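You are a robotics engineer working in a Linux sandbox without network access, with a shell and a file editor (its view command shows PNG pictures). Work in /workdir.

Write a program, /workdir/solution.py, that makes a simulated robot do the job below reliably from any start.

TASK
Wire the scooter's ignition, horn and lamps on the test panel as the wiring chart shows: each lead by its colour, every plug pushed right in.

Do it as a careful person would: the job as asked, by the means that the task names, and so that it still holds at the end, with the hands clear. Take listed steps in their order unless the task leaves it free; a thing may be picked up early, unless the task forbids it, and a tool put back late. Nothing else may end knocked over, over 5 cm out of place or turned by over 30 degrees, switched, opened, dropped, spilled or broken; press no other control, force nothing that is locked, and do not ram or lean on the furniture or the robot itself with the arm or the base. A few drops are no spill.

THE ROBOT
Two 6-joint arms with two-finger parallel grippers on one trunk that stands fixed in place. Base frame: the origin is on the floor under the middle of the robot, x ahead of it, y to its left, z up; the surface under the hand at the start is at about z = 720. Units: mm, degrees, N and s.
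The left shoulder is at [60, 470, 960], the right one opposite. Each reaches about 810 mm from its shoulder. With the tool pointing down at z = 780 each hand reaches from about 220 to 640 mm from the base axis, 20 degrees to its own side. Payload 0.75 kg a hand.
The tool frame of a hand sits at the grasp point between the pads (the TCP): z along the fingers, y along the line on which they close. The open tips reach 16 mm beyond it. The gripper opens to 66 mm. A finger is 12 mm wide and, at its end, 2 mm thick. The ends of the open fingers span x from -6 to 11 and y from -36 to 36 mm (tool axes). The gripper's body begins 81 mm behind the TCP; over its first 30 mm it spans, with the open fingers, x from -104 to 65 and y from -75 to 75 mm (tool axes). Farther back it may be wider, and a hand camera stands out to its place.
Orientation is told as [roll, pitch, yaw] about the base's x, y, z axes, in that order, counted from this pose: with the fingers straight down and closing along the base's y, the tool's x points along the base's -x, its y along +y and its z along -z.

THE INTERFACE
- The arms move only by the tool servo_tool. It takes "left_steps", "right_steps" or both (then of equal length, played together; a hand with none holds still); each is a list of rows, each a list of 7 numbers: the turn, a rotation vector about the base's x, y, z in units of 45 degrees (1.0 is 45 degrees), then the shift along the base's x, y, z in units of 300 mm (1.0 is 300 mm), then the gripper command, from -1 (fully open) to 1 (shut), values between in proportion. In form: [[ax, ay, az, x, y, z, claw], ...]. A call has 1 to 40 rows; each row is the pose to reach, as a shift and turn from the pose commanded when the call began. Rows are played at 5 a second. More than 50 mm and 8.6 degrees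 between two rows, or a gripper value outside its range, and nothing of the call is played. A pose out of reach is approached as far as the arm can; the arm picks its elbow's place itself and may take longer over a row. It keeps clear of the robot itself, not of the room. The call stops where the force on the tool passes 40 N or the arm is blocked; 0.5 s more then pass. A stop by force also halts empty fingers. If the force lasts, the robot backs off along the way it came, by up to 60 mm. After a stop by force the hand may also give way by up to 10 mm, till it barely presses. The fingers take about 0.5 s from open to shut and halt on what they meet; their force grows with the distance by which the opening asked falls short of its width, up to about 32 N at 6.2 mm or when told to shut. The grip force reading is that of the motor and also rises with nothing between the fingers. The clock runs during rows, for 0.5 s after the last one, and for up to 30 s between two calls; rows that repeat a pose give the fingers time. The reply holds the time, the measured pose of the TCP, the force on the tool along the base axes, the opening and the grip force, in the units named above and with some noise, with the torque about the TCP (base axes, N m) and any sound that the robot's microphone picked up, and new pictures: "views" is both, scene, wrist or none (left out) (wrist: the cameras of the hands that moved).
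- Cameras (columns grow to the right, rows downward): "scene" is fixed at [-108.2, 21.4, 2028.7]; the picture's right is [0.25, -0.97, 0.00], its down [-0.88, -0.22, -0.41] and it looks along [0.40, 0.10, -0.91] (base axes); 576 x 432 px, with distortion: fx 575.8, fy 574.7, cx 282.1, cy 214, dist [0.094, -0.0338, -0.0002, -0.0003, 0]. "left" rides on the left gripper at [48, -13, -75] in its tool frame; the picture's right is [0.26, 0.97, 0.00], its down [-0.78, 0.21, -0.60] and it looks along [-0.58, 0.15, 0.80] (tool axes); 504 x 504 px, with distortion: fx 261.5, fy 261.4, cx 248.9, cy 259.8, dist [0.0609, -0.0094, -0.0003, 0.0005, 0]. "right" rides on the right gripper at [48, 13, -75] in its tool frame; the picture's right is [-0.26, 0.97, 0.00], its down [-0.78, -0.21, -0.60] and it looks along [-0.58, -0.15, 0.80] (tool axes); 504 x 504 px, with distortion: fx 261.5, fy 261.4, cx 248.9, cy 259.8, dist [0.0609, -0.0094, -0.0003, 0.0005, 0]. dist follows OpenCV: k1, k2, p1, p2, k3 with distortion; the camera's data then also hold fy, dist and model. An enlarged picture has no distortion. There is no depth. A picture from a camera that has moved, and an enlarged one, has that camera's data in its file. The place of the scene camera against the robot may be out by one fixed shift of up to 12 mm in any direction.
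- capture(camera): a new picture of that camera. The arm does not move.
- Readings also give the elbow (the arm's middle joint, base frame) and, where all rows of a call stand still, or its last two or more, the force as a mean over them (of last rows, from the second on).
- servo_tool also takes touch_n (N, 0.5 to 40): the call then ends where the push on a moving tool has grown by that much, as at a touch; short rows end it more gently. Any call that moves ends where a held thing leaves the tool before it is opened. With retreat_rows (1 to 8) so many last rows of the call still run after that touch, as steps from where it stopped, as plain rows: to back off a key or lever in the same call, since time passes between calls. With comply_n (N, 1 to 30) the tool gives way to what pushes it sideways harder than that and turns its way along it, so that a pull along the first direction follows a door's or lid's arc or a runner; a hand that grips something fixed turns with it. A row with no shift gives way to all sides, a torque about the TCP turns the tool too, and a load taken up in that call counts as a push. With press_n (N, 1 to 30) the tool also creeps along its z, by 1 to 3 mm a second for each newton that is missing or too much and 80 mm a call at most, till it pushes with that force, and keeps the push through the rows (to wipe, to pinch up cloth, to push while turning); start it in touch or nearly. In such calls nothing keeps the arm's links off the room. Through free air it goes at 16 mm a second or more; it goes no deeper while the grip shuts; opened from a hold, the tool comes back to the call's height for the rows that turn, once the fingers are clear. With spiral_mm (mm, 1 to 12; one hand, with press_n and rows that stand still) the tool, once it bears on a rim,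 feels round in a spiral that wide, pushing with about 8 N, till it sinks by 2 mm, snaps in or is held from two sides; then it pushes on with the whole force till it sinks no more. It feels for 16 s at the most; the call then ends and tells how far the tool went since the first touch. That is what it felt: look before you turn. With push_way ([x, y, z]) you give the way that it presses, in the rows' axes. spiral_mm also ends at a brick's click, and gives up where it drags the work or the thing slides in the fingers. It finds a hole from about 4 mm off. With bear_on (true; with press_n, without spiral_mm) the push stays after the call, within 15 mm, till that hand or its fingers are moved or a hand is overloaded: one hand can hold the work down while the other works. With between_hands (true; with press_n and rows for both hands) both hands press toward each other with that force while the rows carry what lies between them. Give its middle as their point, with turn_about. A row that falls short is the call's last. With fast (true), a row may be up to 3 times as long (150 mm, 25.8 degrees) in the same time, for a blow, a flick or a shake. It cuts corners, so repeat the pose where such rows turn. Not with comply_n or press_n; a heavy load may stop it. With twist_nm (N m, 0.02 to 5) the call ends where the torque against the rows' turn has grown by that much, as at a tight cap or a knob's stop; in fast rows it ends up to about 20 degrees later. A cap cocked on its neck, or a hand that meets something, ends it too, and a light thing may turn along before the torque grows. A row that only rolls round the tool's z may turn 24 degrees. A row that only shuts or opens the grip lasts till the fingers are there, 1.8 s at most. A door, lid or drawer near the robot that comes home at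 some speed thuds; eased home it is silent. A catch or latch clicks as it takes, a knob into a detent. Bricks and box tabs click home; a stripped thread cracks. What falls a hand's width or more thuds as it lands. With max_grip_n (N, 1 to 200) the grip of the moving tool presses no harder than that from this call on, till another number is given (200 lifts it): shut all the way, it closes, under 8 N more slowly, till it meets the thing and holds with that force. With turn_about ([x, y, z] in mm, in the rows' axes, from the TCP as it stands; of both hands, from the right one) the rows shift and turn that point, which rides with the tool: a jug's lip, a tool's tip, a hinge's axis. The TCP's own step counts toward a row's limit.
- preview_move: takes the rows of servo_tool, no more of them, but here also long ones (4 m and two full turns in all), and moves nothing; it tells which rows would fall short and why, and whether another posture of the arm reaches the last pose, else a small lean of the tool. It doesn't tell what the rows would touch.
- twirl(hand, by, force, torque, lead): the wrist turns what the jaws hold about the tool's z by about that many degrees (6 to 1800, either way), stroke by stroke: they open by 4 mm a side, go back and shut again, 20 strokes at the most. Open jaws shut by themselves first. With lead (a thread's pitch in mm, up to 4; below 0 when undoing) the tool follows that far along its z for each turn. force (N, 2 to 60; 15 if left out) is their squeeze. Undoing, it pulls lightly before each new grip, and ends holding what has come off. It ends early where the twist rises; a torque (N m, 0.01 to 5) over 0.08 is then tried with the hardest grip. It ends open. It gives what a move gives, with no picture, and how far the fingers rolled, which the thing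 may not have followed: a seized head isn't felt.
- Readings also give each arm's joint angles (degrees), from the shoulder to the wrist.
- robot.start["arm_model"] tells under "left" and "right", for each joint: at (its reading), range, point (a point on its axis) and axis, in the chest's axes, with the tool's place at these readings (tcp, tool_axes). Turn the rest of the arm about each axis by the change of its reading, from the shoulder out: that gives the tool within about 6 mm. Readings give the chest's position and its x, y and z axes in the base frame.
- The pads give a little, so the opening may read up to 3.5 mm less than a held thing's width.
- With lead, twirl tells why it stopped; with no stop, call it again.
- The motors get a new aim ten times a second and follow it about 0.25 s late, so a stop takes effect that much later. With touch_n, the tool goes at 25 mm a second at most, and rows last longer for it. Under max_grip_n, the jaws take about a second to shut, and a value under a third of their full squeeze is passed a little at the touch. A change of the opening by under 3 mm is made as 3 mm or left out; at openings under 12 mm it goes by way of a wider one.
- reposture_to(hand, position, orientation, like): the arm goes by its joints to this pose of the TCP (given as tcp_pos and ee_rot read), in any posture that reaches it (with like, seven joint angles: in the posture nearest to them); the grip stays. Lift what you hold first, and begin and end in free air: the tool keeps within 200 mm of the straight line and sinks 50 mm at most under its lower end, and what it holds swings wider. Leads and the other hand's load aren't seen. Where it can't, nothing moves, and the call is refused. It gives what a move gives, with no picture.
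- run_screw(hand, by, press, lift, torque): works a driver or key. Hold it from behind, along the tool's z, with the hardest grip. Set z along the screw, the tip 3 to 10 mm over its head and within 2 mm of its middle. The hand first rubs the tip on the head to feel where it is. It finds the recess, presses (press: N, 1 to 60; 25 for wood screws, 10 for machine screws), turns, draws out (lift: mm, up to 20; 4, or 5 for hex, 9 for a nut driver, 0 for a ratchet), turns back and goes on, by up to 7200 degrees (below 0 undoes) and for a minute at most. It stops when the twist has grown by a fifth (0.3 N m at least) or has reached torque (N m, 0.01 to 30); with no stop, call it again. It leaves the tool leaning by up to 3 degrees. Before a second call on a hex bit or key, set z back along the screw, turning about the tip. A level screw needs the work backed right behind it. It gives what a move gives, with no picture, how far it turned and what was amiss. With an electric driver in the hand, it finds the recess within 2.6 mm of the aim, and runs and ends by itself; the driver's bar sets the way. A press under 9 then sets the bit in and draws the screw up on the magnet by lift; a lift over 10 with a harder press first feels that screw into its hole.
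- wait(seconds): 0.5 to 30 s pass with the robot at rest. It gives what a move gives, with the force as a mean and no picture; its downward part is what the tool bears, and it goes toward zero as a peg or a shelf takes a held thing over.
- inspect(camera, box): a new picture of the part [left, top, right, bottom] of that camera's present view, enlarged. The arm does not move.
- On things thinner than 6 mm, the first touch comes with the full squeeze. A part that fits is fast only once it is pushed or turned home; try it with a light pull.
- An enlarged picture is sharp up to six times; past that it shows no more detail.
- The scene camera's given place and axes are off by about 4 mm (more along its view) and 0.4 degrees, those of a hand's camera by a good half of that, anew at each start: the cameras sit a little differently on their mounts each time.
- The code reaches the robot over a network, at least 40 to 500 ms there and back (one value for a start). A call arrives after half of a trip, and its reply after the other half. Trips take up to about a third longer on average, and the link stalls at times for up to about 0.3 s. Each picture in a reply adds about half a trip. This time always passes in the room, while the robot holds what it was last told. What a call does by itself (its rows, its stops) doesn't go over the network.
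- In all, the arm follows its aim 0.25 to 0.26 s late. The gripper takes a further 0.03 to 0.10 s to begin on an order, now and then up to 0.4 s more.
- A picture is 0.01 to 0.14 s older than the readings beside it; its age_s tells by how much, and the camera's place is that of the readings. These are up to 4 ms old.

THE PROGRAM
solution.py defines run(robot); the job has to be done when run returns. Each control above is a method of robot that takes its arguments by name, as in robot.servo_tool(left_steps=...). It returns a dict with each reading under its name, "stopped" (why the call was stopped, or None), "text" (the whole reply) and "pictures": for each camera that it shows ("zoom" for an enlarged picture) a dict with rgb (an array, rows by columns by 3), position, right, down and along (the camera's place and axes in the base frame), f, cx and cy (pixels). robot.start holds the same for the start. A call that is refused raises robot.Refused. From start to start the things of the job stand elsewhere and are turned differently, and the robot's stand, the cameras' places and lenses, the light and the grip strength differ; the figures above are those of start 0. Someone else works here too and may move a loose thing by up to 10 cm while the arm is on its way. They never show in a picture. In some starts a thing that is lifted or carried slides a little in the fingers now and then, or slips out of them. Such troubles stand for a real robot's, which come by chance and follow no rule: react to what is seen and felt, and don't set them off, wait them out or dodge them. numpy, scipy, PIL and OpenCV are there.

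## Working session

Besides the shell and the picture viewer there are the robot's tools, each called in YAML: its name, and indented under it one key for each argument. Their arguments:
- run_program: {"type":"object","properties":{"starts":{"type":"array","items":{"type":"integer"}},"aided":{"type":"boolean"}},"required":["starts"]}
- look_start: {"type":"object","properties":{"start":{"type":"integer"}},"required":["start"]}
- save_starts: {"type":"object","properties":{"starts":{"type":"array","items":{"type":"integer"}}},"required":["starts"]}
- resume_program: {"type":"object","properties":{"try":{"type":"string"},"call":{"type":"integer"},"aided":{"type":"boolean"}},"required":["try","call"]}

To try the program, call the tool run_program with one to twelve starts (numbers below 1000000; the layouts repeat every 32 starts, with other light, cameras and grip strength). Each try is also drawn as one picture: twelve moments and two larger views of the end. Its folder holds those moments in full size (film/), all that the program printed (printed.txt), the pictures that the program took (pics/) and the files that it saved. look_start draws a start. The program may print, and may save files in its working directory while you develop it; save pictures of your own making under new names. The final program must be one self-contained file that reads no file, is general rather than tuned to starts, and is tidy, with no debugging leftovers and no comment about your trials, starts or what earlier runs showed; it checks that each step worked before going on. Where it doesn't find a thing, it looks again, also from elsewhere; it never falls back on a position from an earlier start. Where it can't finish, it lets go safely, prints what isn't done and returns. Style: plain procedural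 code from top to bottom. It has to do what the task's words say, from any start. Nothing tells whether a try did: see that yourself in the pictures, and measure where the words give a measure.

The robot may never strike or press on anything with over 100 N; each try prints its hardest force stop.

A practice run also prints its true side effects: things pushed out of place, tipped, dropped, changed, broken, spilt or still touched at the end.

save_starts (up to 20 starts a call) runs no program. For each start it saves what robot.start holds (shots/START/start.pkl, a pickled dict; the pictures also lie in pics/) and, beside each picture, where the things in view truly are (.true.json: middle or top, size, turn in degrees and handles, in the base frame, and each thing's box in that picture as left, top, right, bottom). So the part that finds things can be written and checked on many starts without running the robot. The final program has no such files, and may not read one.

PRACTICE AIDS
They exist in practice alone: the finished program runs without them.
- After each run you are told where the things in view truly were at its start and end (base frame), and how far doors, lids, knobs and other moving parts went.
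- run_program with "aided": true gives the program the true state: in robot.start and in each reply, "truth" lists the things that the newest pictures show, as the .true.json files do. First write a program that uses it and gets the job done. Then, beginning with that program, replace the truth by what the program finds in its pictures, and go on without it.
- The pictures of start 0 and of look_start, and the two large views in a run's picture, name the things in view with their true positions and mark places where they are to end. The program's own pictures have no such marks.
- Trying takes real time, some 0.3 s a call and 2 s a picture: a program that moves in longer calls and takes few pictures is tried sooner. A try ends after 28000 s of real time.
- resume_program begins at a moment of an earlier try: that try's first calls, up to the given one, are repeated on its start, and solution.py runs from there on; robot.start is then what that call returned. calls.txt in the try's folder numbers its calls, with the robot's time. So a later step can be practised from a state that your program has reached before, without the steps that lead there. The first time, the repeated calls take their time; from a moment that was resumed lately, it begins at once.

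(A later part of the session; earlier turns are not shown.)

```bash
cd /workdir; for r in $(ls -d runs/* | tail -2); do echo $r; grep "^B\|fingers\|Error" $r/printed.txt | cut -d'|' -f1 | cut -c1-260;  grep learn $r/printed.txt | awk '{printf "%s ",$5}'; echo; done
```

```text
runs/018_start30
  32.9 l fingers  0.77 [0.4 -0.3 0.5 0.7 1.1 2.1 0.0 0.0 -0.0 -0.1 0.1 0.0 0.0 -0.0 0.0 0.0 -0.0 0.2 -0.2 -0.0 0.1 0.3 1.1 -3.6] [-0.0 -0.0 -0.0 542.6 111.3 767.8] 
B l read MAGNETO IGN [-1.4 1.5 7.9] 5 [-0.8 2.0 7.2] > [0.3 0.1 4.5] [-0.1 -0.9 3.9] [-1.0 -0.2 2.3] [-0.2 -0.1 1.8] ![0.06 0.20 -0.95] ![0.7 0.9 -3.0]
B l read MAGNETO LIGHT [0.5 1.2 6.6] 7 [1.0 1.9 6.4] > [0.1 0.5 5.5] [-0.4 0.6 4.3] [-1.4 0.4 1.8] [-2.0 0.4 1.1] [-0.15 -0.47 0.29] ![0.8 1.3 -1.3] ![0.7 1.0 -4.4]
B l read SWITCH IN [0.5 0.0 12.6] 10 [0.5 0.6 13.1] > [-2.3 3.1 4.1] [0.1 -0.4 3.8] [-0.2 -0.3 2.3] ![0.8 0.8 -1.9] ![-0.2 1.5 -5.8]
B l read COIL STOP [-0.3 0.1 8.9] 7 [0.3 0.2 8.5] > [1.3 -1.7 7.3] [1.6 -2.0 6.3] [0.8 -2.0 4.1] [-0.27 -0.62 0.68] ![-0.9 0.4 -3.4] ![-0.6 2.6 -6.4]
B l cam MAGNETO IGN [-0.3 -0.8 11.6] 5 [0.4 -0.5 11.6] > [-1.0 0.5 4.5] [-1.3 0.8 2.4] [-0.7 0.5 2.2] [0.5 -0.4 2.2] ![-0.0 -0.2 -1.0] ![-0.3 0.0 -3.8]
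B l cam MAGNETO LIGHT [1.7 0.8 8.4] 7 [2.1 1.2 8.4] > [0.7 2.3 6.2] [-1.2 1.5 2.9] [0.1 -0.7 3.3] ![-0.03 -0.42 0.06] ![-0.5 -0.1 -4.1]
B l cam SWITCH IN [1.8 0.2 12.0] 10 [1.9 0.5 12.0] > [-0.3 1.6 5.9] [-0.7 1.9 2.7] [0.8 -0.8 2.7] [-0.0 -2.1 1.5] [0.8 -2.0 2.2] [0.2 0.1 2.4] ![-0.38 0.54 0.66] ![-1.1 0.9 -5.9]
B l cam COIL STOP [0.1 0.2 8.9] 6 [0.7 0.3 8.5] > [1.1 -0.4 7.2] [1.4 -0.7 5.5] [0.9 -0.8 2.8] [-0.1 -0.6 2.7] ![-0.88 -0.03 -0.63] ![-1.5 0.5 -7.4]
 150.5 r fingers  0.93 [0.4 0.0 -0.2 0.0 -0.4 -2.8 0.0 -0.0 0.0 0.0 -0.1 -0.0 0.0 0.0 0.0 0.0 -0.2 -0.1 -0.0 0.1 0.0 1.2 -1.6 5.4] [-0.0 -0.0 -0.3 541.1 109.6 768.0] 
B r read HORN HORN [1.1 -1.0 8.6] 4 [1.7 -0.1 8.3] > [-0.5 -0.1 6.8] [-0.9 0.8 4.9] [-1.3 0.0 2.3] [-1.1 -1.3 0.2] [0.12 -0.61 -0.19] ![0.6 -0.4 -3.6] ![0.4 0.7 -5.3]
B r read SWITCH HORN [-2.0 1.0 9.6] 21 [-1.8 2.5 9.5] > [-0.0 -1.5 7.0] [0.9 -1.6 3.6] [0.4 0.0 3.8] [0.1 -0.1 1.8] ![0.5 0.9 -1.3] ![0.4 0.9 -4.7]
B r read HEADLAMP HEAD [-1.8 -0.3 7.8] 3 [-1.3 0.6 7.5] > [-1.1 -1.6 7.4] [0.2 0.3 4.3] [0.2 0.2 3.3] ![0.79 0.92 -0.77] ![0.6 0.9 -4.0]
B r read TAIL LAMP TAIL [0.6 -0.1 11.4] 10 [1.1 0.9 10.8] > [-0.7 -2.0 5.7] [-1.5 -3.1 0.0] [-0.1 -0.9 1.5] [-0.6 -0.5 1.3] [-0.2 0.5 1.1] ![0.2 1.7 -1.6] ![0.9 1.9 -4.0]
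B r cam HORN HORN [0.6 0.6 10.6] 5 [1.0 1.4 10.1] > [0.8 0.3 6.3] [-2.9 -0.3 0.1] [-2.8 1.1 1.1] [-0.74 0.27 0.48] [0.5 0.4 2.6] ![1.3 1.5 0.9] ![0.4 -0.0 -3.6]
B r cam SWITCH HORN [-1.6 0.4 8.7] 17 [-1.5 1.6 8.6] > [3.1 0.2 9.3] [1.5 -1.2 3.2] [-1.5 -0.8 0.9] [-0.5 0.4 2.3] ![-0.9 0.0 -1.1] ![-0.3 1.1 -4.1]
B r cam HEADLAMP HEAD [-0.7 0.1 11.2] 3 [-0.2 1.1 10.9] > [-0.7 0.3 5.5] [-1.0 -0.2 4.0] [0.4 -1.7 1.3] [1.2 -0.3 1.3] [0.1 0.3 1.2] ![-0.7 1.3 1.2] ![-1.9 -0.8 -7.2]
B r cam TAIL LAMP TAIL [0.9 -2.1 10.9] 10 [1.4 -0.9 10.7] > [1.0 -0.8 6.2] [0.8 0.1 4.6] [0.5 0.7 4.6] [-0.0 1.1 2.3] [-0.5 0.6 1.9] [-0.5 0.6 2.1] [-1.0 -1.9 0.2] [-0.5 -1.5 0.7] ![-0.6 -1.6 0.7] ![-0.7 -0.8 -4.6]
33 29 22 29 18 38 49 23 23 26 33 
runs/018_start7
  32.8 l fingers  0.91 [-0.1 0.1 -0.0 -1.6 0.2 -1.6 0.0 -0.0 -0.0 -0.1 -0.1 0.0 0.0 -0.0 -0.0 0.0 -0.0 -0.2 -0.0 0.1 -0.0 1.7 -1.5 2.8] [0.0 0.0 -0.7 427.9 128.8 768.2] 
B l read MAGNETO IGN [0.5 0.2 9.1] 5 [0.8 -0.1 9.0] > [-0.6 1.6 4.6] [-0.3 -0.3 2.4] ![-1.2 0.2 -1.8] ![-0.7 0.6 -3.6]
B l read MAGNETO LIGHT [-0.3 2.1 6.8] 8 [-0.6 2.0 6.9] > [-1.6 2.1 4.6] [-0.7 0.3 3.2] [-0.7 0.3 2.5] [-0.5 0.0 1.3] ![-0.03 0.52 -0.99] ![0.0 0.1 -4.7]
B l read SWITCH IN [0.6 -0.0 11.3] 13 [0.6 -0.1 11.7] > [-0.5 2.1 5.1] [0.7 -0.0 3.4] ![-0.2 0.6 -2.3] ![-0.3 0.2 -3.4]
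B l read COIL STOP [1.1 -1.0 9.5] 7 [0.6 -1.0 9.4] > [0.1 0.2 4.9] [0.2 1.0 2.2] [0.18 0.94 0.64] [1.0 -0.6 1.5] [0.9 -1.7 2.1] [-0.6 0.8 1.9] [-1.5 0.9 1.4] [-1.2 0.4 1.0] ![-0.97 -0.12 -0.94] ![0.1 -0.3 -3.4]
B l cam MAGNETO IGN [0.1 -0.9 10.1] 5 [0.2 -1.1 10.4] > [-1.0 0.3 5.4] [-1.2 0.8 3.2] [-0.3 -0.7 2.0] [-0.0 -0.9 2.0] [0.3 0.1 2.5] ![0.6 -0.3 -2.9] ![1.1 -0.3 -3.6]
B l cam MAGNETO LIGHT [0.7 -0.8 9.2] 8 [0.8 -0.9 9.0] > [0.1 -0.4 7.2] [-0.6 1.5 2.5] [-0.7 1.2 1.4] [-0.9 1.0 0.1] [0.5 -0.4 1.1] ![1.0 -0.4 -1.2] ![1.1 -1.5 -5.4]
B l cam SWITCH IN [-0.2 2.0 8.6] 13 [-0.4 2.3 8.8] > [1.7 -1.8 5.1] [0.5 -0.3 4.0] [-0.4 -0.5 3.5] ![0.2 -1.9 -0.9] ![0.7 -0.2 -2.8]
B l cam COIL STOP [1.4 -0.2 11.3] 7 [1.1 -0.2 11.3] > [-0.1 1.1 5.6] [-0.6 0.2 2.7] ![-0.9 0.5 -1.6] ![-0.9 -0.4 -4.0]
 168.3 r fingers  0.90 [0.1 0.3 -0.8 -0.3 1.0 1.1 0.0 -0.0 -0.0 0.1 0.1 0.0 0.1 0.1 0.0 -0.0 -0.0 0.0 0.1 0.2 0.1 2.8 2.1 3.5] [-0.0 -0.0 0.1 432.6 133.9 768.3] 
B r read HORN HORN [0.5 0.3 10.7] 5 [0.3 -0.4 9.9] > [-0.3 0.2 3.5] [-0.2 0.2 3.5] [0.1 0.1 1.6] ![0.3 -2.1 -4.0] ![-0.2 -0.5 -5.8]
B r read SWITCH HORN [2.0 0.5 12.2] 23 [2.0 -0.7 12.4] > [0.5 -0.5 3.9] [0.7 -0.4 4.0] [0.7 -0.3 3.9] [0.3 -0.6 1.1] ![-0.5 -1.6 -2.8] ![-1.0 -1.7 -5.5]
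B r read HEADLAMP HEAD [1.4 2.0 16.8] 3 [1.5 1.3 16.4] > [-1.2 -1.8 3.3] [-1.3 -1.5 2.4] [-0.4 -0.4 1.5] ![0.7 -0.7 -1.5] ![1.4 -0.2 -4.4]
B r read TAIL LAMP TAIL [1.0 -0.1 9.3] 16 [0.2 -0.8 9.0] > [-1.1 -0.7 5.0] [-0.5 -0.0 2.6] ![-0.9 -1.3 -2.8] ![0.5 -1.2 -5.7]
B r cam HORN HORN [0.1 1.8 10.4] 5 [0.6 0.8 9.8] > [-0.5 -1.0 5.1] [-1.8 -2.8 -1.3] [-0.5 -0.0 2.6] ![1.3 0.1 -0.0] ![1.0 -0.1 -6.6]
B r cam SWITCH HORN [3.0 0.9 8.9] 19 [3.4 -0.0 9.1] > [3.0 -0.8 6.2] [-0.5 -0.7 1.7] [-1.5 -1.5 -3.2] [0.06 0.81 0.63] [0.4 1.0 1.5] [0.8 0.9 3.9] [-1.2 -2.6 -2.7] [-1.1 -0.3 0.5] ![-0.6 2.0 4.1] ![2.4 1.3 -1.4]
B r cam HEADLAMP HEAD [0.1 0.2 14.4] 3 [0.1 -0.6 14.1] > [-3.3 -2.0 2.0] [-2.2 0.4 0.6] [-1.2 0.8 1.8] [-0.4 0.9 2.6] [0.8 1.0 3.0] [1.6 1.4 3.6] [-0.4 0.7 2.6] [-0.9 -0.3 1.4] ![-1.5 -1.9 -5.2] ![-0.8 -0.2 -6.2]
B r cam TAIL LAMP TAIL [-0.0 0.1 9.1] 16 [-0.6 -0.8 8.7] > [-1.7 -2.5 2.7] [-0.5 -0.1 2.6] ![1.1 1.4 -0.4] ![0.9 1.4 -2.8]
36 28 23 31 14 34 41 37 23 31 9 27 
```

```bash
cd /workdir && ls && wc -l core.py panel.py plug.py job.py dev.py lib.py && cat core.py
```

```text
__pycache__
base.py
centres.json
core.py
dev.py
e1.py
e10.py
e11.py
e12.py
e2.py
e3.py
e4.py
e5.py
e6.py
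e7.py
e8.py
e9.py
fit.py
font.py
job.py
lib.py
mk.sh
ortho.py
panel.py
pics
plug.py
plug_old.py
ref.py
runs
shots
show.py
solution.py
start0
t1.py
t10.py
t11.py
t12.py
t13.py
t14.py
t15.py
t16.py
t17.py
t18.py
t19.py
t2.py
t3.py
t4.py
t5.py
t6.py
t7.py
t8.py
t9.py
tmp
vis.py
  245 core.py
  211 panel.py
  185 plug.py
  335 job.py
   36 dev.py
   31 lib.py
 1043 total
import cv2
import numpy as np
from scipy.ndimage import gaussian_filter1d
from scipy.spatial.transform import Rotation

# ---------------------------------------------------------------- geometry

inv, norm = np.linalg.inv, np.linalg.norm
UP = np.array([0.0, 0.0, 1.0])


def unit(v):
    return np.asarray(v, float) / max(norm(v), 1e-9)


def wrap(angle):
    return (angle + 180) % 360 - 180


def turn(vector):
    """Rotation matrix of a rotation vector in degrees."""
    return cv2.Rodrigues(np.radians(np.array(vector, float)))[0]


def zyz(a, b, c=0.0):
    return turn([0, 0, a]) @ turn([0, b, 0]) @ turn([0, 0, c])


def frame(R=np.eye(3), p=(0, 0, 0)):
    T = np.eye(4)
    T[:3, :3], T[:3, 3] = R, p
    return T


def nudge(v):
    return frame(turn(v[:3]), v[3:6])


def twist(T):
    return np.r_[Rotation.from_matrix(T[:3, :3]).as_rotvec(degrees=True), T[:3, 3]]


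def apply(T, points):
    return np.asarray(points, float) @ T[:3, :3].T + T[:3, 3]


def attitude(heading, tilt):
    """Tool axes with the fingers swung from straight down toward a heading; the camera is below them if tilt > 0."""
    return zyz(heading, 180 - tilt)


# ---------------------------------------------------------------- arm model

SIDE = {'left': -1, 'right': 1}
UPPER_ARM, FOREARM, HAND, CRANK = 305.94, 300.0, 200.0, 11.31
LIMITS = np.array([[-170, -100, 30, -160, 15, -163], [170, 67, 170, 160, 115, 163]], float)
state = {}


def forward(hand, q):
    forearm = zyz(q[0], q[1] + q[2])
    R = forearm @ zyz(*q[3:])
    wrist = state[hand]['shoulder'] + UPPER_ARM * zyz(q[0], q[1] + CRANK)[:, 2] + FOREARM * forearm[:, 2]
    return frame(R, wrist + HAND * R[:, 2])


def inverse(hand, T):
    """Elbow-up joint angles for a tool pose in the base frame, clipped to the arm's length."""
    w = T[:3, 3] - HAND * T[:3, 2] - state[hand]['shoulder']
    d = np.clip(norm(w), 20, UPPER_ARM + FOREARM - 0.01)
    lean = np.degrees(np.arctan2(np.hypot(w[0], w[1]), w[2]))
    upper = lean - np.degrees(np.arccos((UPPER_ARM ** 2 + d * d - FOREARM ** 2) / (2 * UPPER_ARM * d)))
    fore = lean + np.degrees(np.arccos((FOREARM ** 2 + d * d - UPPER_ARM ** 2) / (2 * FOREARM * d)))
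    waist = np.degrees(np.arctan2(w[1], w[0]))
    W = zyz(waist, fore).T @ T[:3, :3]
    wrist = np.degrees([np.arctan2(W[1, 2], W[0, 2]), np.arccos(np.clip(W[2, 2], -1, 1)), np.arctan2(W[2, 1], -W[2, 0])])
    return np.r_[waist, upper - CRANK, fore - upper + CRANK, wrist]


def gravity_load(q):
    """Rough torque of the arm's own weight on each joint, in N m."""
    upper, fore = zyz(q[0], q[1] + CRANK), zyz(q[0], q[1] + q[2])
    tool = fore @ zyz(*q[3:])
    wrist = 0.95 * (90 * tool[:, 2] - 8 * tool[:, 0])
    elbow = wrist + 1.36 * FOREARM * fore[:, 2]
    shoulder = elbow + 2.24 * UPPER_ARM * upper[:, 2]
    axes = [UP, upper[:, 1], upper[:, 1], fore[:, 2], fore @ zyz(q[3], 0)[:, 1], tool[:, 2]]
    return np.array([m[0] * a[1] - m[1] * a[0] for m, a in zip([shoulder, shoulder, elbow, wrist, wrist, wrist], axes)]) * 9.81e-3


# The calibration vector holds the panel's pose, then for each arm: joint offsets, joint sag per N m,
# the error of the arm's foot, that of the camera's mount, and a remainder that only holds near the last look.
ARM_SPREAD = np.r_[[2.0] * 6, 0.001, 0.15, 0.2, 0.6, 0.6, 0.3, [0.15] * 3, [1.0] * 3, [0.3] * 3, [2.0] * 3, [0.15] * 3, [0.7] * 3]
OFFSET, SAG, FOOT, MOUNT, REST = (slice(6 * i, 6 * i + 6) for i in range(5))


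def arm_part(hand):
    return slice(6, 36) if hand == 'left' else slice(36, 66)


def nearness(hand, q):
    return np.exp(-np.abs(q - state[hand]['seen_at']).max() / 25)


def true_tool(hand, q, x=None):
    """Where the tool really is over the panel when the joints read q."""
    x = state['x'] if x is None else x
    arm = x[arm_part(hand)]
    foot = frame(p=state[hand]['shoulder'])
    T = foot @ nudge(arm[FOOT]) @ inv(foot) @ forward(hand, q + arm[OFFSET] + arm[SAG] * gravity_load(q))
    return inv(nudge(x[:6])) @ T @ nudge(arm[REST] * nearness(hand, q))


def tool_camera(hand, x=None):
    x = state['x'] if x is None else x
    return state[hand]['mount'] @ nudge(x[arm_part(hand)][MOUNT])


def joints_for(hand, T):
    """The joint readings at which the tool really is at T."""
    aim = nudge(state['x'][:6]) @ T
    for _ in range(3):
        q = inverse(hand, aim)
        aim = forward(hand, q) @ inv(true_tool(hand, q)) @ T
    return inverse(hand, aim)


def tool(hand):
    return true_tool(hand, state[hand]['q'])


def jacobian(function, x, steps):
    base = function(x)
    return np.stack([(function(x + np.eye(len(x))[i] * s) - base) / s if s else 0 * base for i, s in enumerate(steps)], 1)


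def calibrate(hand, residual):
    """Kalman update of the calibration; residual(x) is in units of its own noise."""
    x0, P = state['x'], state['P']
    steps = np.zeros(len(x0))
    steps[:6] = steps[arm_part(hand)] = 0.01
    x = x0
    for _ in range(3):
        A = jacobian(residual, x, steps)
        gain = P @ A.T @ inv(A @ P @ A.T + np.eye(len(A)))
        x, before = x0 - gain @ (residual(x) - A @ (x - x0)), x
        if np.abs(x - before).max() < 0.5:
            break
    keep = np.eye(len(x)) - gain @ A
    state['x'], state['P'] = x, keep @ P @ keep.T + gain @ gain.T


# ---------------------------------------------------------------- motion

def take_readings(reply):
    state['reply'] = reply
    for hand in SIDE:
        R = Rotation.from_euler('xyz', reply[hand + '_ee_rot'], degrees=True).as_matrix() @ attitude(0, 0)
        arm = state[hand]
        arm['q'] = inverse(hand, frame(R, reply[hand + '_tcp_pos']))
        arm['gap'] = reply[hand + '_finger_gap']
        arm['force'] = np.array(reply[hand + '_ft_force'], float)


def play(hand, aims, start, **options):
    """Send joint aims as rows, counted from the aim that the arm now holds."""
    claw = float(np.clip(1 - state[hand]['opening'] / 33, -1, 1))
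    poses = [forward(hand, start)]
    for a, b in zip([start] + aims, aims):
        step = twist(inv(poses[-1]) @ forward(hand, b))
        n = int(max(norm(step[:3]) / 7.5, norm(step[3:]) / 42)) + 1
        poses += [forward(hand, a + (b - a) * (i + 1) / n) for i in range(n)]
    for first in range(0, len(poses) - 1, 40):
        origin = poses[first]
        rows = [[*map(float, twist(T @ inv(origin))[:3] / 45), *map(float, (T[:3, 3] - origin[:3, 3]) / 300), claw]
                for T in poses[first + 1:first + 41]]
        take_readings(state['robot'].servo_tool(**{hand + '_steps': rows}, **options))
        if state['reply']['stopped']:
            return False
    return True


def follow(hand, path, hold=0, **options):
    """Run through joint readings, leading each joint by about the width of its friction band."""
    arm = state[hand]
    start, slack = arm['q'], arm['slack']
    band = np.array([0.1, 0.15, 0.1, 0.1, 0.1, 0.05]) + np.array([0, 0.075, 0.03, 0, 0, 0]) * np.abs(gravity_load(path[-1]))
    aims, lead, before = [], slack, start
    for q in path:
        lead = np.where(np.abs(q - before) > 0.025, band * np.sign(q - before), lead)
        aims.append(q + lead)
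        before = q
    done = play(hand, aims + aims[-1:] * hold, start + slack, **options)
    arm['slack'] = np.where(np.abs(arm['q'] - start) > 1.0, lead, np.clip(aims[-1] - arm['q'], -band, band))
    return done


def settle(hand, T, tolerance=0.5, tries=4):
    """Correct by the readings until the tool is at T."""
    for _ in range(tries):
        miss = twist(inv(T) @ tool(hand))
        if norm(miss[3:]) < tolerance and norm(miss[:3]) < 0.7 + tolerance / 3:
            return True
        follow(hand, [joints_for(hand, T)], hold=1)
    return False


def line(hand, start, end, step):
    """Joint readings along a straight move of the tool."""
    change = twist(end @ inv(start))[:3]
    n = int(max(norm(end[:3, 3] - start[:3, 3]) / step, norm(change) / 6)) + 1
    return [joints_for(hand, frame(turn(change * s) @ start[:3, :3], start[:3, 3] + (end[:3, 3] - start[:3, 3]) * s))
            for s in np.arange(1, n + 1) / n]


def glide(hand, T, step=20, hold=1, **options):
    return follow(hand, line(hand, tool(hand), T, step), hold, **options)


def bring_to(hand, q, place, point=(0, 0, 0)):
    """The same wrist angles, with the other joints changed to put a point of the tool at a place."""
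    def miss(v):
        return apply(true_tool(hand, np.r_[v, q[3:]]), point) - place

    v = q[:3]
    for _ in range(4):
        A = jacobian(miss, v, [0.01] * 3)
        v = np.maximum(v - inv(A.T @ A + 0.05 * np.eye(3)) @ A.T @ miss(v), [-180, -180, 20])
    return np.r_[v, q[3:]]


def set_opening(hand, opening, rows=2, **options):
    state[hand]['opening'] = opening
    q = state[hand]['q']
    play(hand, [q] * rows, q, **options)


def start_up(robot):
    state['robot'] = robot
    for hand in SIDE:
        shoulder = np.array(robot.start['arm_model'][hand]['point'][1]) + np.round(robot.start['chest position'])
        state[hand] = dict(shoulder=shoulder, opening=66.0, slack=np.zeros(6), seen_at=np.zeros(6))
        right, along = unit([-0.256 * SIDE[hand], 0.9667, 0]), unit([-0.5768, -0.1528 * SIDE[hand], 0.8025])
        state[hand]['mount'] = frame(np.c_[right, np.cross(along, right), along], [47.7, 12.65 * SIDE[hand], -75.25])
    take_readings(robot.start)
```

```bash
cd /workdir && cat panel.py plug.py
```

```text
# ---------------------------------------------------------------- the panel
# Places on the panel are counted from its middle at the level of the sockets: x away from the robot, y to the left.

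# Socket: x, y and the type size of the word printed in front of it.
SOCKETS = {
    'MAGNETO IGN': (1, 162, 11.6), 'MAGNETO LIGHT': (1, 122, 11.35), 'COIL IGN': (1, 62, 11.6),
    'COIL STOP': (1, 22, 10.05), 'HORN HORN': (1, -50, 9.2), 'HEADLAMP HEAD': (1, -140, 9.7),
    'SWITCH IN': (-67, 115, 12.65), 'SWITCH STOP': (-67, 75, 10.05), 'SWITCH HORN': (-67, 35, 9.2),
    'SWITCH HEAD': (-67, -5, 9.7), 'SWITCH TAIL': (-67, -45, 12.7), 'TAIL LAMP TAIL': (-67, -115, 12.7)}
CAPTIONS = {
    'MAGNETO': (-28, 141.9, 11.35), 'COIL': (-28, 42, 14.1), 'HORN': (-28, -50, 11.35),
    'HEADLAMP': (-28, -140, 11.7), 'SWITCH': (-95, 35, 12.7), 'TAIL LAMP': (-95, -135, 14.1)}
PLATE_HALF, PLATE_Z, BOARD_Z, SOCKET_HEIGHT = (105, 195), -20.0, -36.0, 768.0

# Letter: advance and pen strokes, in hundredths of the type size.
GLYPHS = {
    'A': (72, "11 6 33 63 39 63 61 6, 22 23 50 23"),
    'C': (72, "62 51 53 61 39 64 19 56 12 35 19 13 39 5 54 9 63 19"),
    'D': (72, "14 6 14 63 38 63 56 54 61 35 56 15 38 6 14 6"),
    'E': (67, "56 63 14 63 14 6 57 6, 14 35 53 35"),
    'G': (78, "64 52 54 62 39 64 19 56 12 35 19 13 39 5 54 7 65 13 65 31 46 31"),
    'H': (72, "14 6 14 63, 58 6 58 63, 14 35 58 35"),
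    'I': (28, "14 6 14 63"),
    'L': (61, "14 63 14 6 52 6"),
    'M': (83, "13 6 13 63 21 63 42 6 62 63 70 63 70 6"),
    'N': (72, "13 6 13 63 17 63 55 6 59 6 59 63"),
    'O': (78, "39 5 19 13 12 35 19 56 39 64 59 56 66 35 59 13 39 5"),
    'P': (67, "14 6 14 63 42 63 56 55 56 38 42 30 14 30"),
    'R': (72, "14 6 14 63 45 63 59 56 59 40 45 32 14 32, 42 32 59 6"),
    'S': (67, "54 54 45 63 33 64 20 62 13 51 20 40 46 32 56 20 48 8 33 5 19 8 11 17"),
    'T': (61, "7 63 54 63, 30 63 30 6"),
    'W': (94, "9 63 26 6 47 63 68 6 85 63"),
    ' ': (28, "")}


def lettering(word, x, y, size):
    lines, pen = [], 0
    for before, letter in zip(' ' + word, word):
        pen -= {'TA': 7, 'TO': 2}.get(before + letter, 0)
        advance, strokes = GLYPHS[letter]
        lines += [np.array(s.split(), float).reshape(-1, 2) + [pen, 0] for s in strokes.split(',') if s]
        pen += advance
    return [np.c_[x - 0.07 + (s[:, 1] - 34.5) * size / 100, y - (s[:, 0] - pen / 2) * size / 100] for s in lines]


def draw_mark(centre, half, lines, width):
    n = np.round((np.array(half) + 4) * 12).astype(int)
    ink = np.zeros(2 * n + 1, np.uint8)
    points = [np.round(((s - centre[:2]) * 12 + n)[:, ::-1] * 16).astype(np.int32) for s in lines]
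    cv2.polylines(ink, points, False, 255, round(width * 12), cv2.LINE_AA, 4)
    return dict(centre=np.array(centre, float), half=np.array(half), ink=ink.astype(np.float32))


def draw_marks():
    """The socket rings and pieces of the printed words: the landmarks by which a camera finds its place."""
    angles = np.radians(np.arange(0, 361, 15))
    ring = 2.55 * np.c_[np.cos(angles), np.sin(angles)]
    marks = [draw_mark((x, y, 0), (5, 5), [ring + [x, y]], 0.85) for x, y, _ in SOCKETS.values()]
    words = [(name.split()[-1], x - 14, y, size, 0) for name, (x, y, size) in SOCKETS.items()]
    for word, x, y, size, z in words + [(name, *place, PLATE_Z) for name, place in CAPTIONS.items()]:
        lines = lettering(word, x, y, size)
        across = np.vstack(lines)[:, 1]
        cuts = np.linspace(across.min() - 2.5, across.max() + 2.5, max(1, round((np.ptp(across) + 5) / 17)) + 1)
        marks += [draw_mark((x, (a + b) / 2, z), (0.345 * size + 1, (b - a) / 2), lines, 0.13 * size) for a, b in zip(cuts, cuts[1:])]
    return marks


# ---------------------------------------------------------------- pictures

def camera_frame(pic):
    u, _, vt = np.linalg.svd(np.array([pic['right'], pic['down'], pic['along']], float).T)
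    return frame(u @ vt, pic['position'])


def pixels(pic, points, T=None):
    T = pic['T'] if T is None else T
    c = (np.asarray(points, float) - T[:3, 3]) @ T[:3, :3]
    return c[..., :2] / np.maximum(c[..., 2:], 1.0) * pic['f'] + [pic['cx'], pic['cy']]


def flatten(pic, image, centre, half, k, T=None):
    """A level patch as if seen from straight above, k pixels to the mm; rows run along x, columns along y."""
    n = np.round(np.array(half) * k).astype(int)
    K = np.array([[pic['f'], 0, pic['cx']], [0, pic['f'], pic['cy']], [0, 0, 1]])
    plane = np.array([[0, 1 / k, centre[0] - n[0] / k], [1 / k, 0, centre[1] - n[1] / k], [0, 0, centre[2]], [0, 0, 1]])
    H = K @ inv(pic['T'] if T is None else T)[:3] @ plane
    patch = cv2.warpPerspective(image, H, (2 * n[1] + 1, 2 * n[0] + 1), flags=cv2.INTER_LINEAR | cv2.WARP_INVERSE_MAP)
    patch[H[2, 0] * np.arange(2 * n[1] + 1) + H[2, 1] * np.arange(2 * n[0] + 1)[:, None] + H[2, 2] < 1] = 0
    return patch


def peak(score):
    """Offset of the best match from the middle of a score map, and its score."""
    i, j = np.unravel_index(np.argmax(score), score.shape)
    if not (0 < i < score.shape[0] - 1 and 0 < j < score.shape[1] - 1):
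        return np.zeros(2), 0.0
    s = score[i - 1:i + 2, j - 1:j + 2].astype(float)
    mixed = (s[2, 2] + s[0, 0] - s[0, 2] - s[2, 0]) / 4
    curve = np.array([[s[0, 1] + s[2, 1] - 2 * s[1, 1], mixed], [mixed, s[1, 0] + s[1, 2] - 2 * s[1, 1]]])
    step = -np.linalg.pinv(curve) @ [(s[2, 1] - s[0, 1]) / 2, (s[1, 2] - s[1, 0]) / 2]
    return np.array([i, j]) + step.clip(-1, 1) - np.array(score.shape) // 2, s[1, 1]


def match_mark(pic, grey, T, mark, reach, k):
    """Scores of a landmark at all places within reach of where it is expected; None if it cannot be in view."""
    uv = pixels(pic, mark['centre'] + np.array([[0, 0, 0], [1, 0, 0], [0, 1, 0]]), T)
    J = (uv[1:] - uv[0]).T
    scale = np.linalg.svd(J, compute_uv=False)
    margin = (reach - 5) * scale[0]
    if (mark['centre'] - T[:3, 3]) @ T[:3, 2] < 30 or scale[1] < 0.45:
        return None
    if np.any(uv[0] < -margin) or np.any(uv[0] > np.array(grey.shape[::-1]) + margin):
        return None
    blur = inv(J.T @ J) + np.eye(2) * (0.5 if reach > 8 else 0.15) ** 2
    grid = np.stack(np.mgrid[-3 * k:3 * k + 1, -3 * k:3 * k + 1], -1) / k
    kernel = np.exp(-0.5 * np.einsum('abi,ij,abj->ab', grid, inv(blur), grid))
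    skip, middle, n = 12 // k, np.array(mark['ink'].shape) // 2, np.round(mark['half'] * k).astype(int)
    ink = cv2.GaussianBlur(mark['ink'], (0, 0), 4 / k)[middle[0] % skip::skip, middle[1] % skip::skip]
    low, high = middle // skip - n, middle // skip + n + 1
    template = cv2.filter2D(ink, -1, kernel)[low[0]:high[0], low[1]:high[1]]
    patch = flatten(pic, grey, mark['centre'], (n + round(reach * k)) / k, k, T)
    return np.nan_to_num(cv2.matchTemplate(patch, template, cv2.TM_CCOEFF_NORMED)).clip(-1, 1)


def sight_marks(pic, grey, T, reach):
    """Landmarks found in a picture: their places on the panel, and their pixels."""
    k = 2 if reach > 8 else 3 if reach > 3 else 6
    maps = [(mark['centre'], match_mark(pic, grey, T, mark, reach, k)) for mark in state['marks']]
    maps = [(centre, score) for centre, score in maps if score is not None]
    shift = np.zeros(2)
    if reach > 8 and maps:
        votes = sum(cv2.dilate((score - 0.5).clip(0) ** 2, np.ones((13, 13))) for _, score in maps)
        i, j = np.unravel_index(np.argmax(cv2.GaussianBlur(votes, (0, 0), 2)), votes.shape)
        maps = [(centre, np.pad(score, 14)[i:i + 29, j:j + 29]) for centre, score in maps]
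        shift = (np.array([i, j]) - np.array(votes.shape) // 2) / k
    found = [(centre, *peak(score)) for centre, score in maps]
    found = [(centre, centre + np.r_[shift + offset / k, 0]) for centre, offset, best in found if best > (0.6 if reach > 3 else 0.75)]
    found = np.reshape(found, (-1, 2, 3))
    return found[:, 0], pixels(pic, found[:, 1], T)


def locate(pic, spread, reach):
    """Fit the camera's pose to the landmarks. Gives the pose, the root of its weight and the count of landmarks that agree."""
    grey = pic['rgb'].astype(np.float32).mean(2)
    prior = np.linalg.cholesky(inv(spread)).T
    v = np.zeros(6)
    for r in [reach] + [r for r in (7, 3, 1.5) if r < reach]:
        places, uv = sight_marks(pic, grey, pic['T'] @ nudge(v), r)
        if len(places) < 2:
            return None, None, 0
        noise = np.hypot(0.25, 0.08 * pic['f'] / norm(places - pic['T'][:3, 3], axis=1))[:, None]

        def misses(v):
            return ((pixels(pic, places, pic['T'] @ nudge(v)) - uv) / noise).ravel()

        for tolerance in np.repeat([40, 12, 4] if r >= 3 else [4, 2.5], 3):
            distance = norm(misses(v).reshape(-1, 2), axis=1)
            weight = np.repeat(1 / np.sqrt(1 + (distance / tolerance) ** 4), 2)
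            A = jacobian(misses, v, [0.01] * 6) * weight[:, None]
            v = v - np.linalg.lstsq(np.vstack([A, prior]), np.r_[weight * misses(v), prior @ v], rcond=None)[0]
    u, s, vt = np.linalg.svd(A, full_matrices=False)
    pull = -u.T @ (weight * misses(v))
    return pic['T'] @ nudge(v), (s[:, None] * vt, pull), int((distance < 3).sum())


def look(hand, box=(0, 0, 504, 504), need=3):
    """Take a picture with a hand's camera, and correct the calibration by the landmarks in it."""
    pic = dict(state['robot'].inspect(camera=hand, box=[int(b) for b in box])['pictures']['zoom'], hand=hand)
    arm = state[hand]
    q = arm['q'] = inverse(hand, camera_frame(pic) @ inv(arm['mount']))
    rest = np.arange(len(state['x']))[arm_part(hand)][REST]
    fade = np.ones(len(state['x']))
    fade[rest] = min(nearness(hand, q), 0.98)
    state['x'], state['P'] = state['x'] * fade, state['P'] * np.outer(fade, fade)
    state['P'][rest, rest] += (1 - fade[rest] ** 2) * ARM_SPREAD[REST] ** 2
    arm['seen_at'] = q

    def camera(x):
        return true_tool(hand, q, x) @ tool_camera(hand, x)

    pic['T'] = camera(state['x'])
    A = jacobian(lambda x: twist(inv(pic['T']) @ camera(x)), state['x'], [0.01] * len(state['x']))
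    spread = A @ state['P'] @ A.T
    doubt = np.sqrt(np.trace(spread[:3, :3])) * np.radians(1) * (pic['T'][2, 3] + 100) + np.sqrt(np.trace(spread[3:, 3:]))
    reach = float(np.clip(2 * doubt + 3, 6, 70))
    T, weight, pic['marks'] = locate(pic, spread * 4, reach)
    if pic['marks'] >= (need if reach < 15 else 6 if reach < 35 else 10):
        calibrate(hand, lambda x: weight[0] @ twist(inv(T) @ camera(x)) - weight[1])
        pic['T'] = camera(state['x'])
    else:
        pic['marks'] = 0
    return pic


def panel_from_afar():
    """The rough place of the blue-grey panel in the scene camera's picture, in the base frame."""
    pic = state['robot'].inspect(camera='scene', box=[0, 0, 576, 432])['pictures']['zoom']
    rgb = cv2.GaussianBlur(pic['rgb'].astype(np.float32), (0, 0), 1)
    blue = np.clip((rgb[..., 2] + rgb[..., 1] - 2 * rgb[..., 0]) / (rgb.sum(2) + 60), -0.1, 0.1)
    centre, k = np.array([500, 0, SOCKET_HEIGHT + PLATE_Z]), 0.25
    plan = flatten(pic, blue, centre, (500, 700), k, camera_frame(pic))
    grid = np.stack(np.mgrid[-40:41, -62:63], -1) / k
    best = (-1, None)
    for yaw in range(-20, 21, 4):
        inside = np.all(np.abs(grid @ turn([0, 0, yaw])[:2, :2]) < PLATE_HALF, -1)
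        offset, score = peak(cv2.matchTemplate(plan, inside.astype(np.float32), cv2.TM_CCOEFF_NORMED))
        if score > best[0]:
            best = score, np.r_[0, 0, yaw, centre[:2] + offset / k, SOCKET_HEIGHT]
    return best


# ---------------------------------------------------------------- outlines

def sample(image, uv):
    uv = uv.astype(np.float32).reshape(len(uv), -1, 2)
    return cv2.remap(image, uv, None, cv2.INTER_LINEAR)


def spaced(lines):
    """Points along lines given as (start, end, count), and the lines' directions there."""
    return np.array([(a + (b - a) * s, unit(b - a)) for a, b, n in lines for s in (np.arange(n) + 0.7) / (n + 0.4)]).transpose(1, 0, 2)


def find_edges(pic, points, ways, reach):
    """The strongest edges within reach mm of the given edge points: pixels, normals, strengths and pixels to the mm."""
    uv = pixels(pic, points)
    along = pixels(pic, points + ways) - uv
    along /= norm(along, axis=1)[:, None] + 1e-9
    normal = along[:, ::-1] * [1, -1]
    scale = pic['f'] / norm(points.mean(0) - pic['T'][:3, 3])
    reach = max(reach * scale, 1.2)
    offsets = np.arange(-np.ceil(reach) - 3, np.ceil(reach) + 3.1, 0.5)
    across = uv[:, None] + normal[:, None] * offsets[:, None]
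    image = np.sqrt(pic['rgb'].astype(np.float32))
    profile = np.mean([sample(image, across + along[:, None] * s * scale) for s in (-0.6, -0.3, 0, 0.3, 0.6)], 0)
    slope = norm(gaussian_filter1d(profile, 1.5, axis=1, order=1), axis=2)
    crest = (slope[:, 1:-1] >= slope[:, 2:]) & (slope[:, 1:-1] > slope[:, :-2])
    i = (np.sqrt(slope[:, 1:-1]) * crest * np.exp(-0.7 * (offsets[1:-1] / reach) ** 2)).argmax(1) + 1
    a, b, c = (slope[np.arange(len(i)), i + k] for k in (-1, 0, 1))
    shift = offsets[i] + np.clip(0.25 * (a - c) / (a - 2 * b + c - 1e-9), -0.5, 0.5)
    return uv + normal * shift[:, None], normal, b, scale


def fit_outline(pics, outline, P, spread, reaches):
    """Fit a thing's pose to its edges in the pictures. Gives the pose and the share of its edges that were met."""
    v, prior = np.zeros(6), 1 / np.array(spread, float)
    for reach in reaches:
        pose, seen = P @ nudge(v), []
        for pic in pics:
            points, ways = outline(apply(inv(pose), pic['T'][:3, 3]))
            seen.append((pic, points, *find_edges(pic, apply(pose, points), ways @ pose[:3, :3].T, reach)))

        def misses(v):
            return np.concatenate([((pixels(pic, apply(P @ nudge(v), points)) - uv) * normal).sum(1) / np.hypot(0.3, 0.06 * scale)
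                                   for pic, points, uv, normal, _, scale in seen])

        clear = np.clip(np.concatenate([s[4] for s in seen]) / 0.2 - 0.3, 0, 1)
        for tolerance in np.array([5, 3, 2]) * max(reach, 0.6):
            weight = clear / np.sqrt(1 + (misses(v) / tolerance) ** 4)
            A = np.vstack([jacobian(misses, v, [0.01] * 6) * weight[:, None], np.diag(prior)])
            v = v - np.linalg.lstsq(A, np.r_[weight * misses(v), prior * v], rcond=None)[0]
    return P @ nudge(v), float(np.mean(clear / (1 + (misses(v) / 1.6) ** 4)))


def finger_outline(eye):
    corners = np.array([[12.2, 47.2, -6], [8.9, 33.35, 16], [-1.4, 33.25, 16], [-9.3, 35.45, -6]])
    return spaced([(a * [1, s, 1], b * [1, s, 1], n) for s in (-1, 1) for a, b, n in zip(corners, corners[1:], (8, 5, 8))])


def find_fingers(hand, pics):
    """Correct the camera's place on the hand by the open fingertips, which stay dark in all the pictures."""
    dark = np.max([cv2.GaussianBlur(pic['rgb'], (0, 0), 0.6).mean(2) for pic in pics], 0).clip(0, 100).astype(np.float32)
    pic = dict(pics[0], rgb=cv2.merge([dark] * 3), T=state[hand]['mount'])
    points, ways = finger_outline(None)
    outward = np.cross(ways, points - pic['T'][:3, 3]) * np.sign(points[:, 1:2])
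    outward /= norm(outward, axis=1)[:, None]
    shifts = np.mgrid[-8:8.1:0.7, -8:8.1:0.7, -8:8.1:2].reshape(3, -1).T @ pic['T'][:3, :3].T
    outer, inner = (sample(dark, pixels(pic, shifts[:, None] + points + s * outward)) for s in (1, -1))
    start = frame(p=shifts[np.abs((outer - inner).mean(1)).argmax()])
    P, share = fit_outline([pic], finger_outline, start, [0.3] * 3 + [3] * 3, [1, 0.7, 0.5])
    if share > 0.6:
        tip = apply(inv(pic['T']) @ P, FINGERTIP)
        calibrate(hand, lambda x: (apply(inv(tool_camera(hand, x)), FINGERTIP) - tip) / [0.2, 0.2, 0.7])
    return share, P


# ---------------------------------------------------------------- plugs
# A plug's frame sits in the middle of its eight-sided body, z toward the pin, x out of one of the flats.

RADIUS, BODY, PIN_TIP, TAIL = 6.5, 12.5, 26.5, 22.5
FINGERTIP = np.array([3.7, 0.0, 16.0])
HUES = {'red': (3, 10, 0.5), 'yellow': (48, 7, 0.6), 'green': (131, 25, 0.35), 'blue': (221, 11, 0.45), 'purple': (284, 25, 0.35)}
HOPS = [s * np.array(hop) for s in (-1, 1) for hop in [(0, 18, 0, 0, 0, 0), (0, 36, 0, 0, 0, 0), (0, 0, 0, 8, 0, 0), (0, 0, 0, 0, 0, 3.5), (0, 0, 0, 0, 0, 7)]]


def colour_map(rgb, colour):
    """How much each pixel looks like a lead of this colour, from 0 to 1."""
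    hue, saturation, value = cv2.split(cv2.cvtColor(cv2.GaussianBlur(rgb, (0, 0), 0.7).astype(np.float32) / 255, cv2.COLOR_RGB2HSV))
    if colour == 'white':
        return np.clip((0.26 - saturation) / 0.08, 0, 1) * np.clip((value - 0.42) / 0.2, 0, 1)
    middle, width, least = HUES[colour]
    return (np.clip((width - np.abs(wrap(hue - middle))) / 4 + 0.5, 0, 1) * np.clip((saturation - least) / 0.15 + 0.5, 0, 1)
            * np.clip((value - 0.1) / 0.08, 0, 1))


def heading_of(v):
    return np.degrees(np.arctan2(v[1], v[0]))


def plug_frame(centre, axis, up=UP):
    side = unit(np.cross(axis, up + np.array([1e-6, 2e-6, 0])))
    return frame(np.c_[np.cross(side, axis), side, axis], centre)


def lying_plug(x, y, z, heading):
    return plug_frame((x, y, z), zyz(heading, 90)[:, 2])


def plug_outline(eye):
    """The edges of a plug that are seen from this place in its frame."""
    flats = np.array([zyz(45 * i, 90)[:, 2] for i in range(8)])
    corners = RADIUS * (flats + np.roll(flats, -1, 0)) / (1 + np.sqrt(0.5))
    facing = flats @ eye - RADIUS > 0.08 * norm(eye)
    end = BODY * UP
    lines = [(corners[i] - end, corners[i] + end, 8) for i in range(8) if facing[i] or facing[i - 7]]
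    lines += [(corners[i - 1] + s * end, corners[i] + s * end, 3) for i in range(8) for s in (-1, 1)
              if facing[i] or (s * eye[2] - BODY > 0.35 * norm(eye) and s > 0)]
    side = unit(np.cross(UP, eye))
    for s, length, wide, narrow in ((-1, TAIL - BODY, 4.4, 2.5), (1, PIN_TIP - BODY - 3, 1.5, 1.5)):
        hidden = max(0, BODY - s * eye[2]) / max(norm(eye[:2]), 1) * RADIUS / length
        if hidden < 0.6:
            for base, top in ((k * wide * side + s * end, k * narrow * side + s * (BODY + length) * UP) for k in (-1, 1)):
                lines.append((base + (top - base) * hidden, top, 3))
            lines += [(PIN_TIP * UP - 0.3 * side, PIN_TIP * UP + 0.3 * side, 2)] * (s > 0)
    return spaced(lines or [(corners[i - 1] - end, corners[i] - end, 3) for i in range(8)])


def plug_likeness(pic, tint, centres, axes):
    """For many poses at once: how much of the plug's shape has the colour, less how much of its surroundings has."""
    inside = [(a, b, 0) for a in (-10, -5, 0, 5, 10) for b in (-5, 0, 5)] + [(-16, 2, 0), (-16, -2, 0), (-20, 0, 0), (-24, 0, 0)]
    outside = [(a, s * b, c) for s in (-1, 1) for a, b, c in
               [(-9, 9.5, 0), (-3, 9.5, 0), (3, 9.5, 0), (9, 9.5, 0), (-16, 6.5, -1), (-21, 5.5, -1), (15, 3.5, 1), (15, 5.5, 1)]]
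    a, b, beyond = np.array(inside + outside, float).T[:, :, None]
    view = centres - pic['T'][:3, 3]
    view /= norm(view, axis=1)[:, None]
    side = np.cross(axes, view)
    side /= norm(side, axis=1)[:, None] + 1e-9
    cap = np.cross(view, side) * RADIUS * np.abs((axes * view).sum(1))[:, None]
    values = sample(tint, pixels(pic, centres[:, None] + a * axes[:, None] + b * side[:, None] + beyond * cap[:, None]))
    return values[:, :len(inside)].mean(1) - values[:, len(inside):].mean(1)


def match_plug(pics, colour, P, spread, sway):
    """The pose near P whose shape fits the colour best. spread: how far its middle may be off (3 x 3); sway: its direction."""
    random = np.random.default_rng(0)
    tints = [cv2.GaussianBlur(colour_map(pic['rgb'], colour), (0, 0), 0.8 * pic['f'] / norm(P[:3, 3] - pic['T'][:3, 3])) for pic in pics]
    guesses = np.r_[P[:3, 3], P[:3, 2]] + np.c_[random.normal(size=(3000, 3)) @ spread, random.normal(size=(3000, 3)) * sway]
    for size in (1.5, 1.0, 0.6, 0.3, 0):
        guesses[:, 3:] /= norm(guesses[:, 3:], axis=1)[:, None]
        scores = np.mean([plug_likeness(pic, tint, guesses[:, :3], guesses[:, 3:]) for pic, tint in zip(pics, tints)], 0)
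        best = guesses[np.argsort(-scores)[:40]]
        guesses = np.repeat(best, 25, 0) + random.normal(size=(1000, 6)) * size * [1, 1, 1, 0.08, 0.08, 0.08]
    middle = best[:8].mean(0)
    return plug_frame(middle[:3], unit(middle[3:]), P[:3, 0]), scores.max()


def fit_plug(pic, P, rounds=3):
    """Fit a plug's edges, starting at P and hopping on from the best fit so far. Gives the pose and the share of edges met."""
    spread = (10, 10, 15, 4, 4, 4)
    best = P, 0
    for hops in [[np.zeros(6)]] + [HOPS] * rounds:
        start = best[0] if best[1] > 0.55 else P
        facing = plug_frame(start[:3, 3], start[:3, 2], pic['T'][:3, 3] - start[:3, 3])
        fits = [fit_outline([pic], plug_outline, facing @ nudge(hop) @ nudge([0, 0, roll, 0, 0, 0]), spread, [2.2, 1.4, 0.8])
                for hop in hops for roll in (-15, 0, 15)]
        fits = [fit_outline([pic], plug_outline, pose, spread, [1.2, 0.7, 0.4]) for pose, _ in sorted(fits, key=lambda fit: -fit[1])[:3]]
        before, best = best[1], max(fits + [best], key=lambda fit: fit[1])
        if best[1] > 0.88 or best[1] < before + 0.01:
            break
    return best


def spot_plugs(pic, colour):
    """Rough poses of whatever in the picture may be a plug of this colour, the likeliest first."""
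    centre, half = np.array([-30, 0, PLATE_Z]), np.array([230, 480])
    plan = flatten(pic, colour_map(pic['rgb'], colour), centre, half, 1)
    blobs = cv2.GaussianBlur(plan, (0, 0), 4.5) - cv2.GaussianBlur(plan, (0, 0), 13)
    tops = np.argwhere((blobs > 0.2) & (blobs == cv2.dilate(blobs, np.ones((21, 21)))))
    found = []
    for top in sorted(tops, key=lambda top: -blobs[tuple(top)])[:10]:
        place = centre + np.r_[top - half, 0]
        ray = unit(place - pic['T'][:3, 3])
        found.append(match_plug([pic], colour, frame(p=place), 3 * np.eye(3) + 12 * np.outer(ray, ray), (10, 10, 3)))
    return [P for P, score in sorted(found, key=lambda fit: -fit[1]) if score > 0.5]
```

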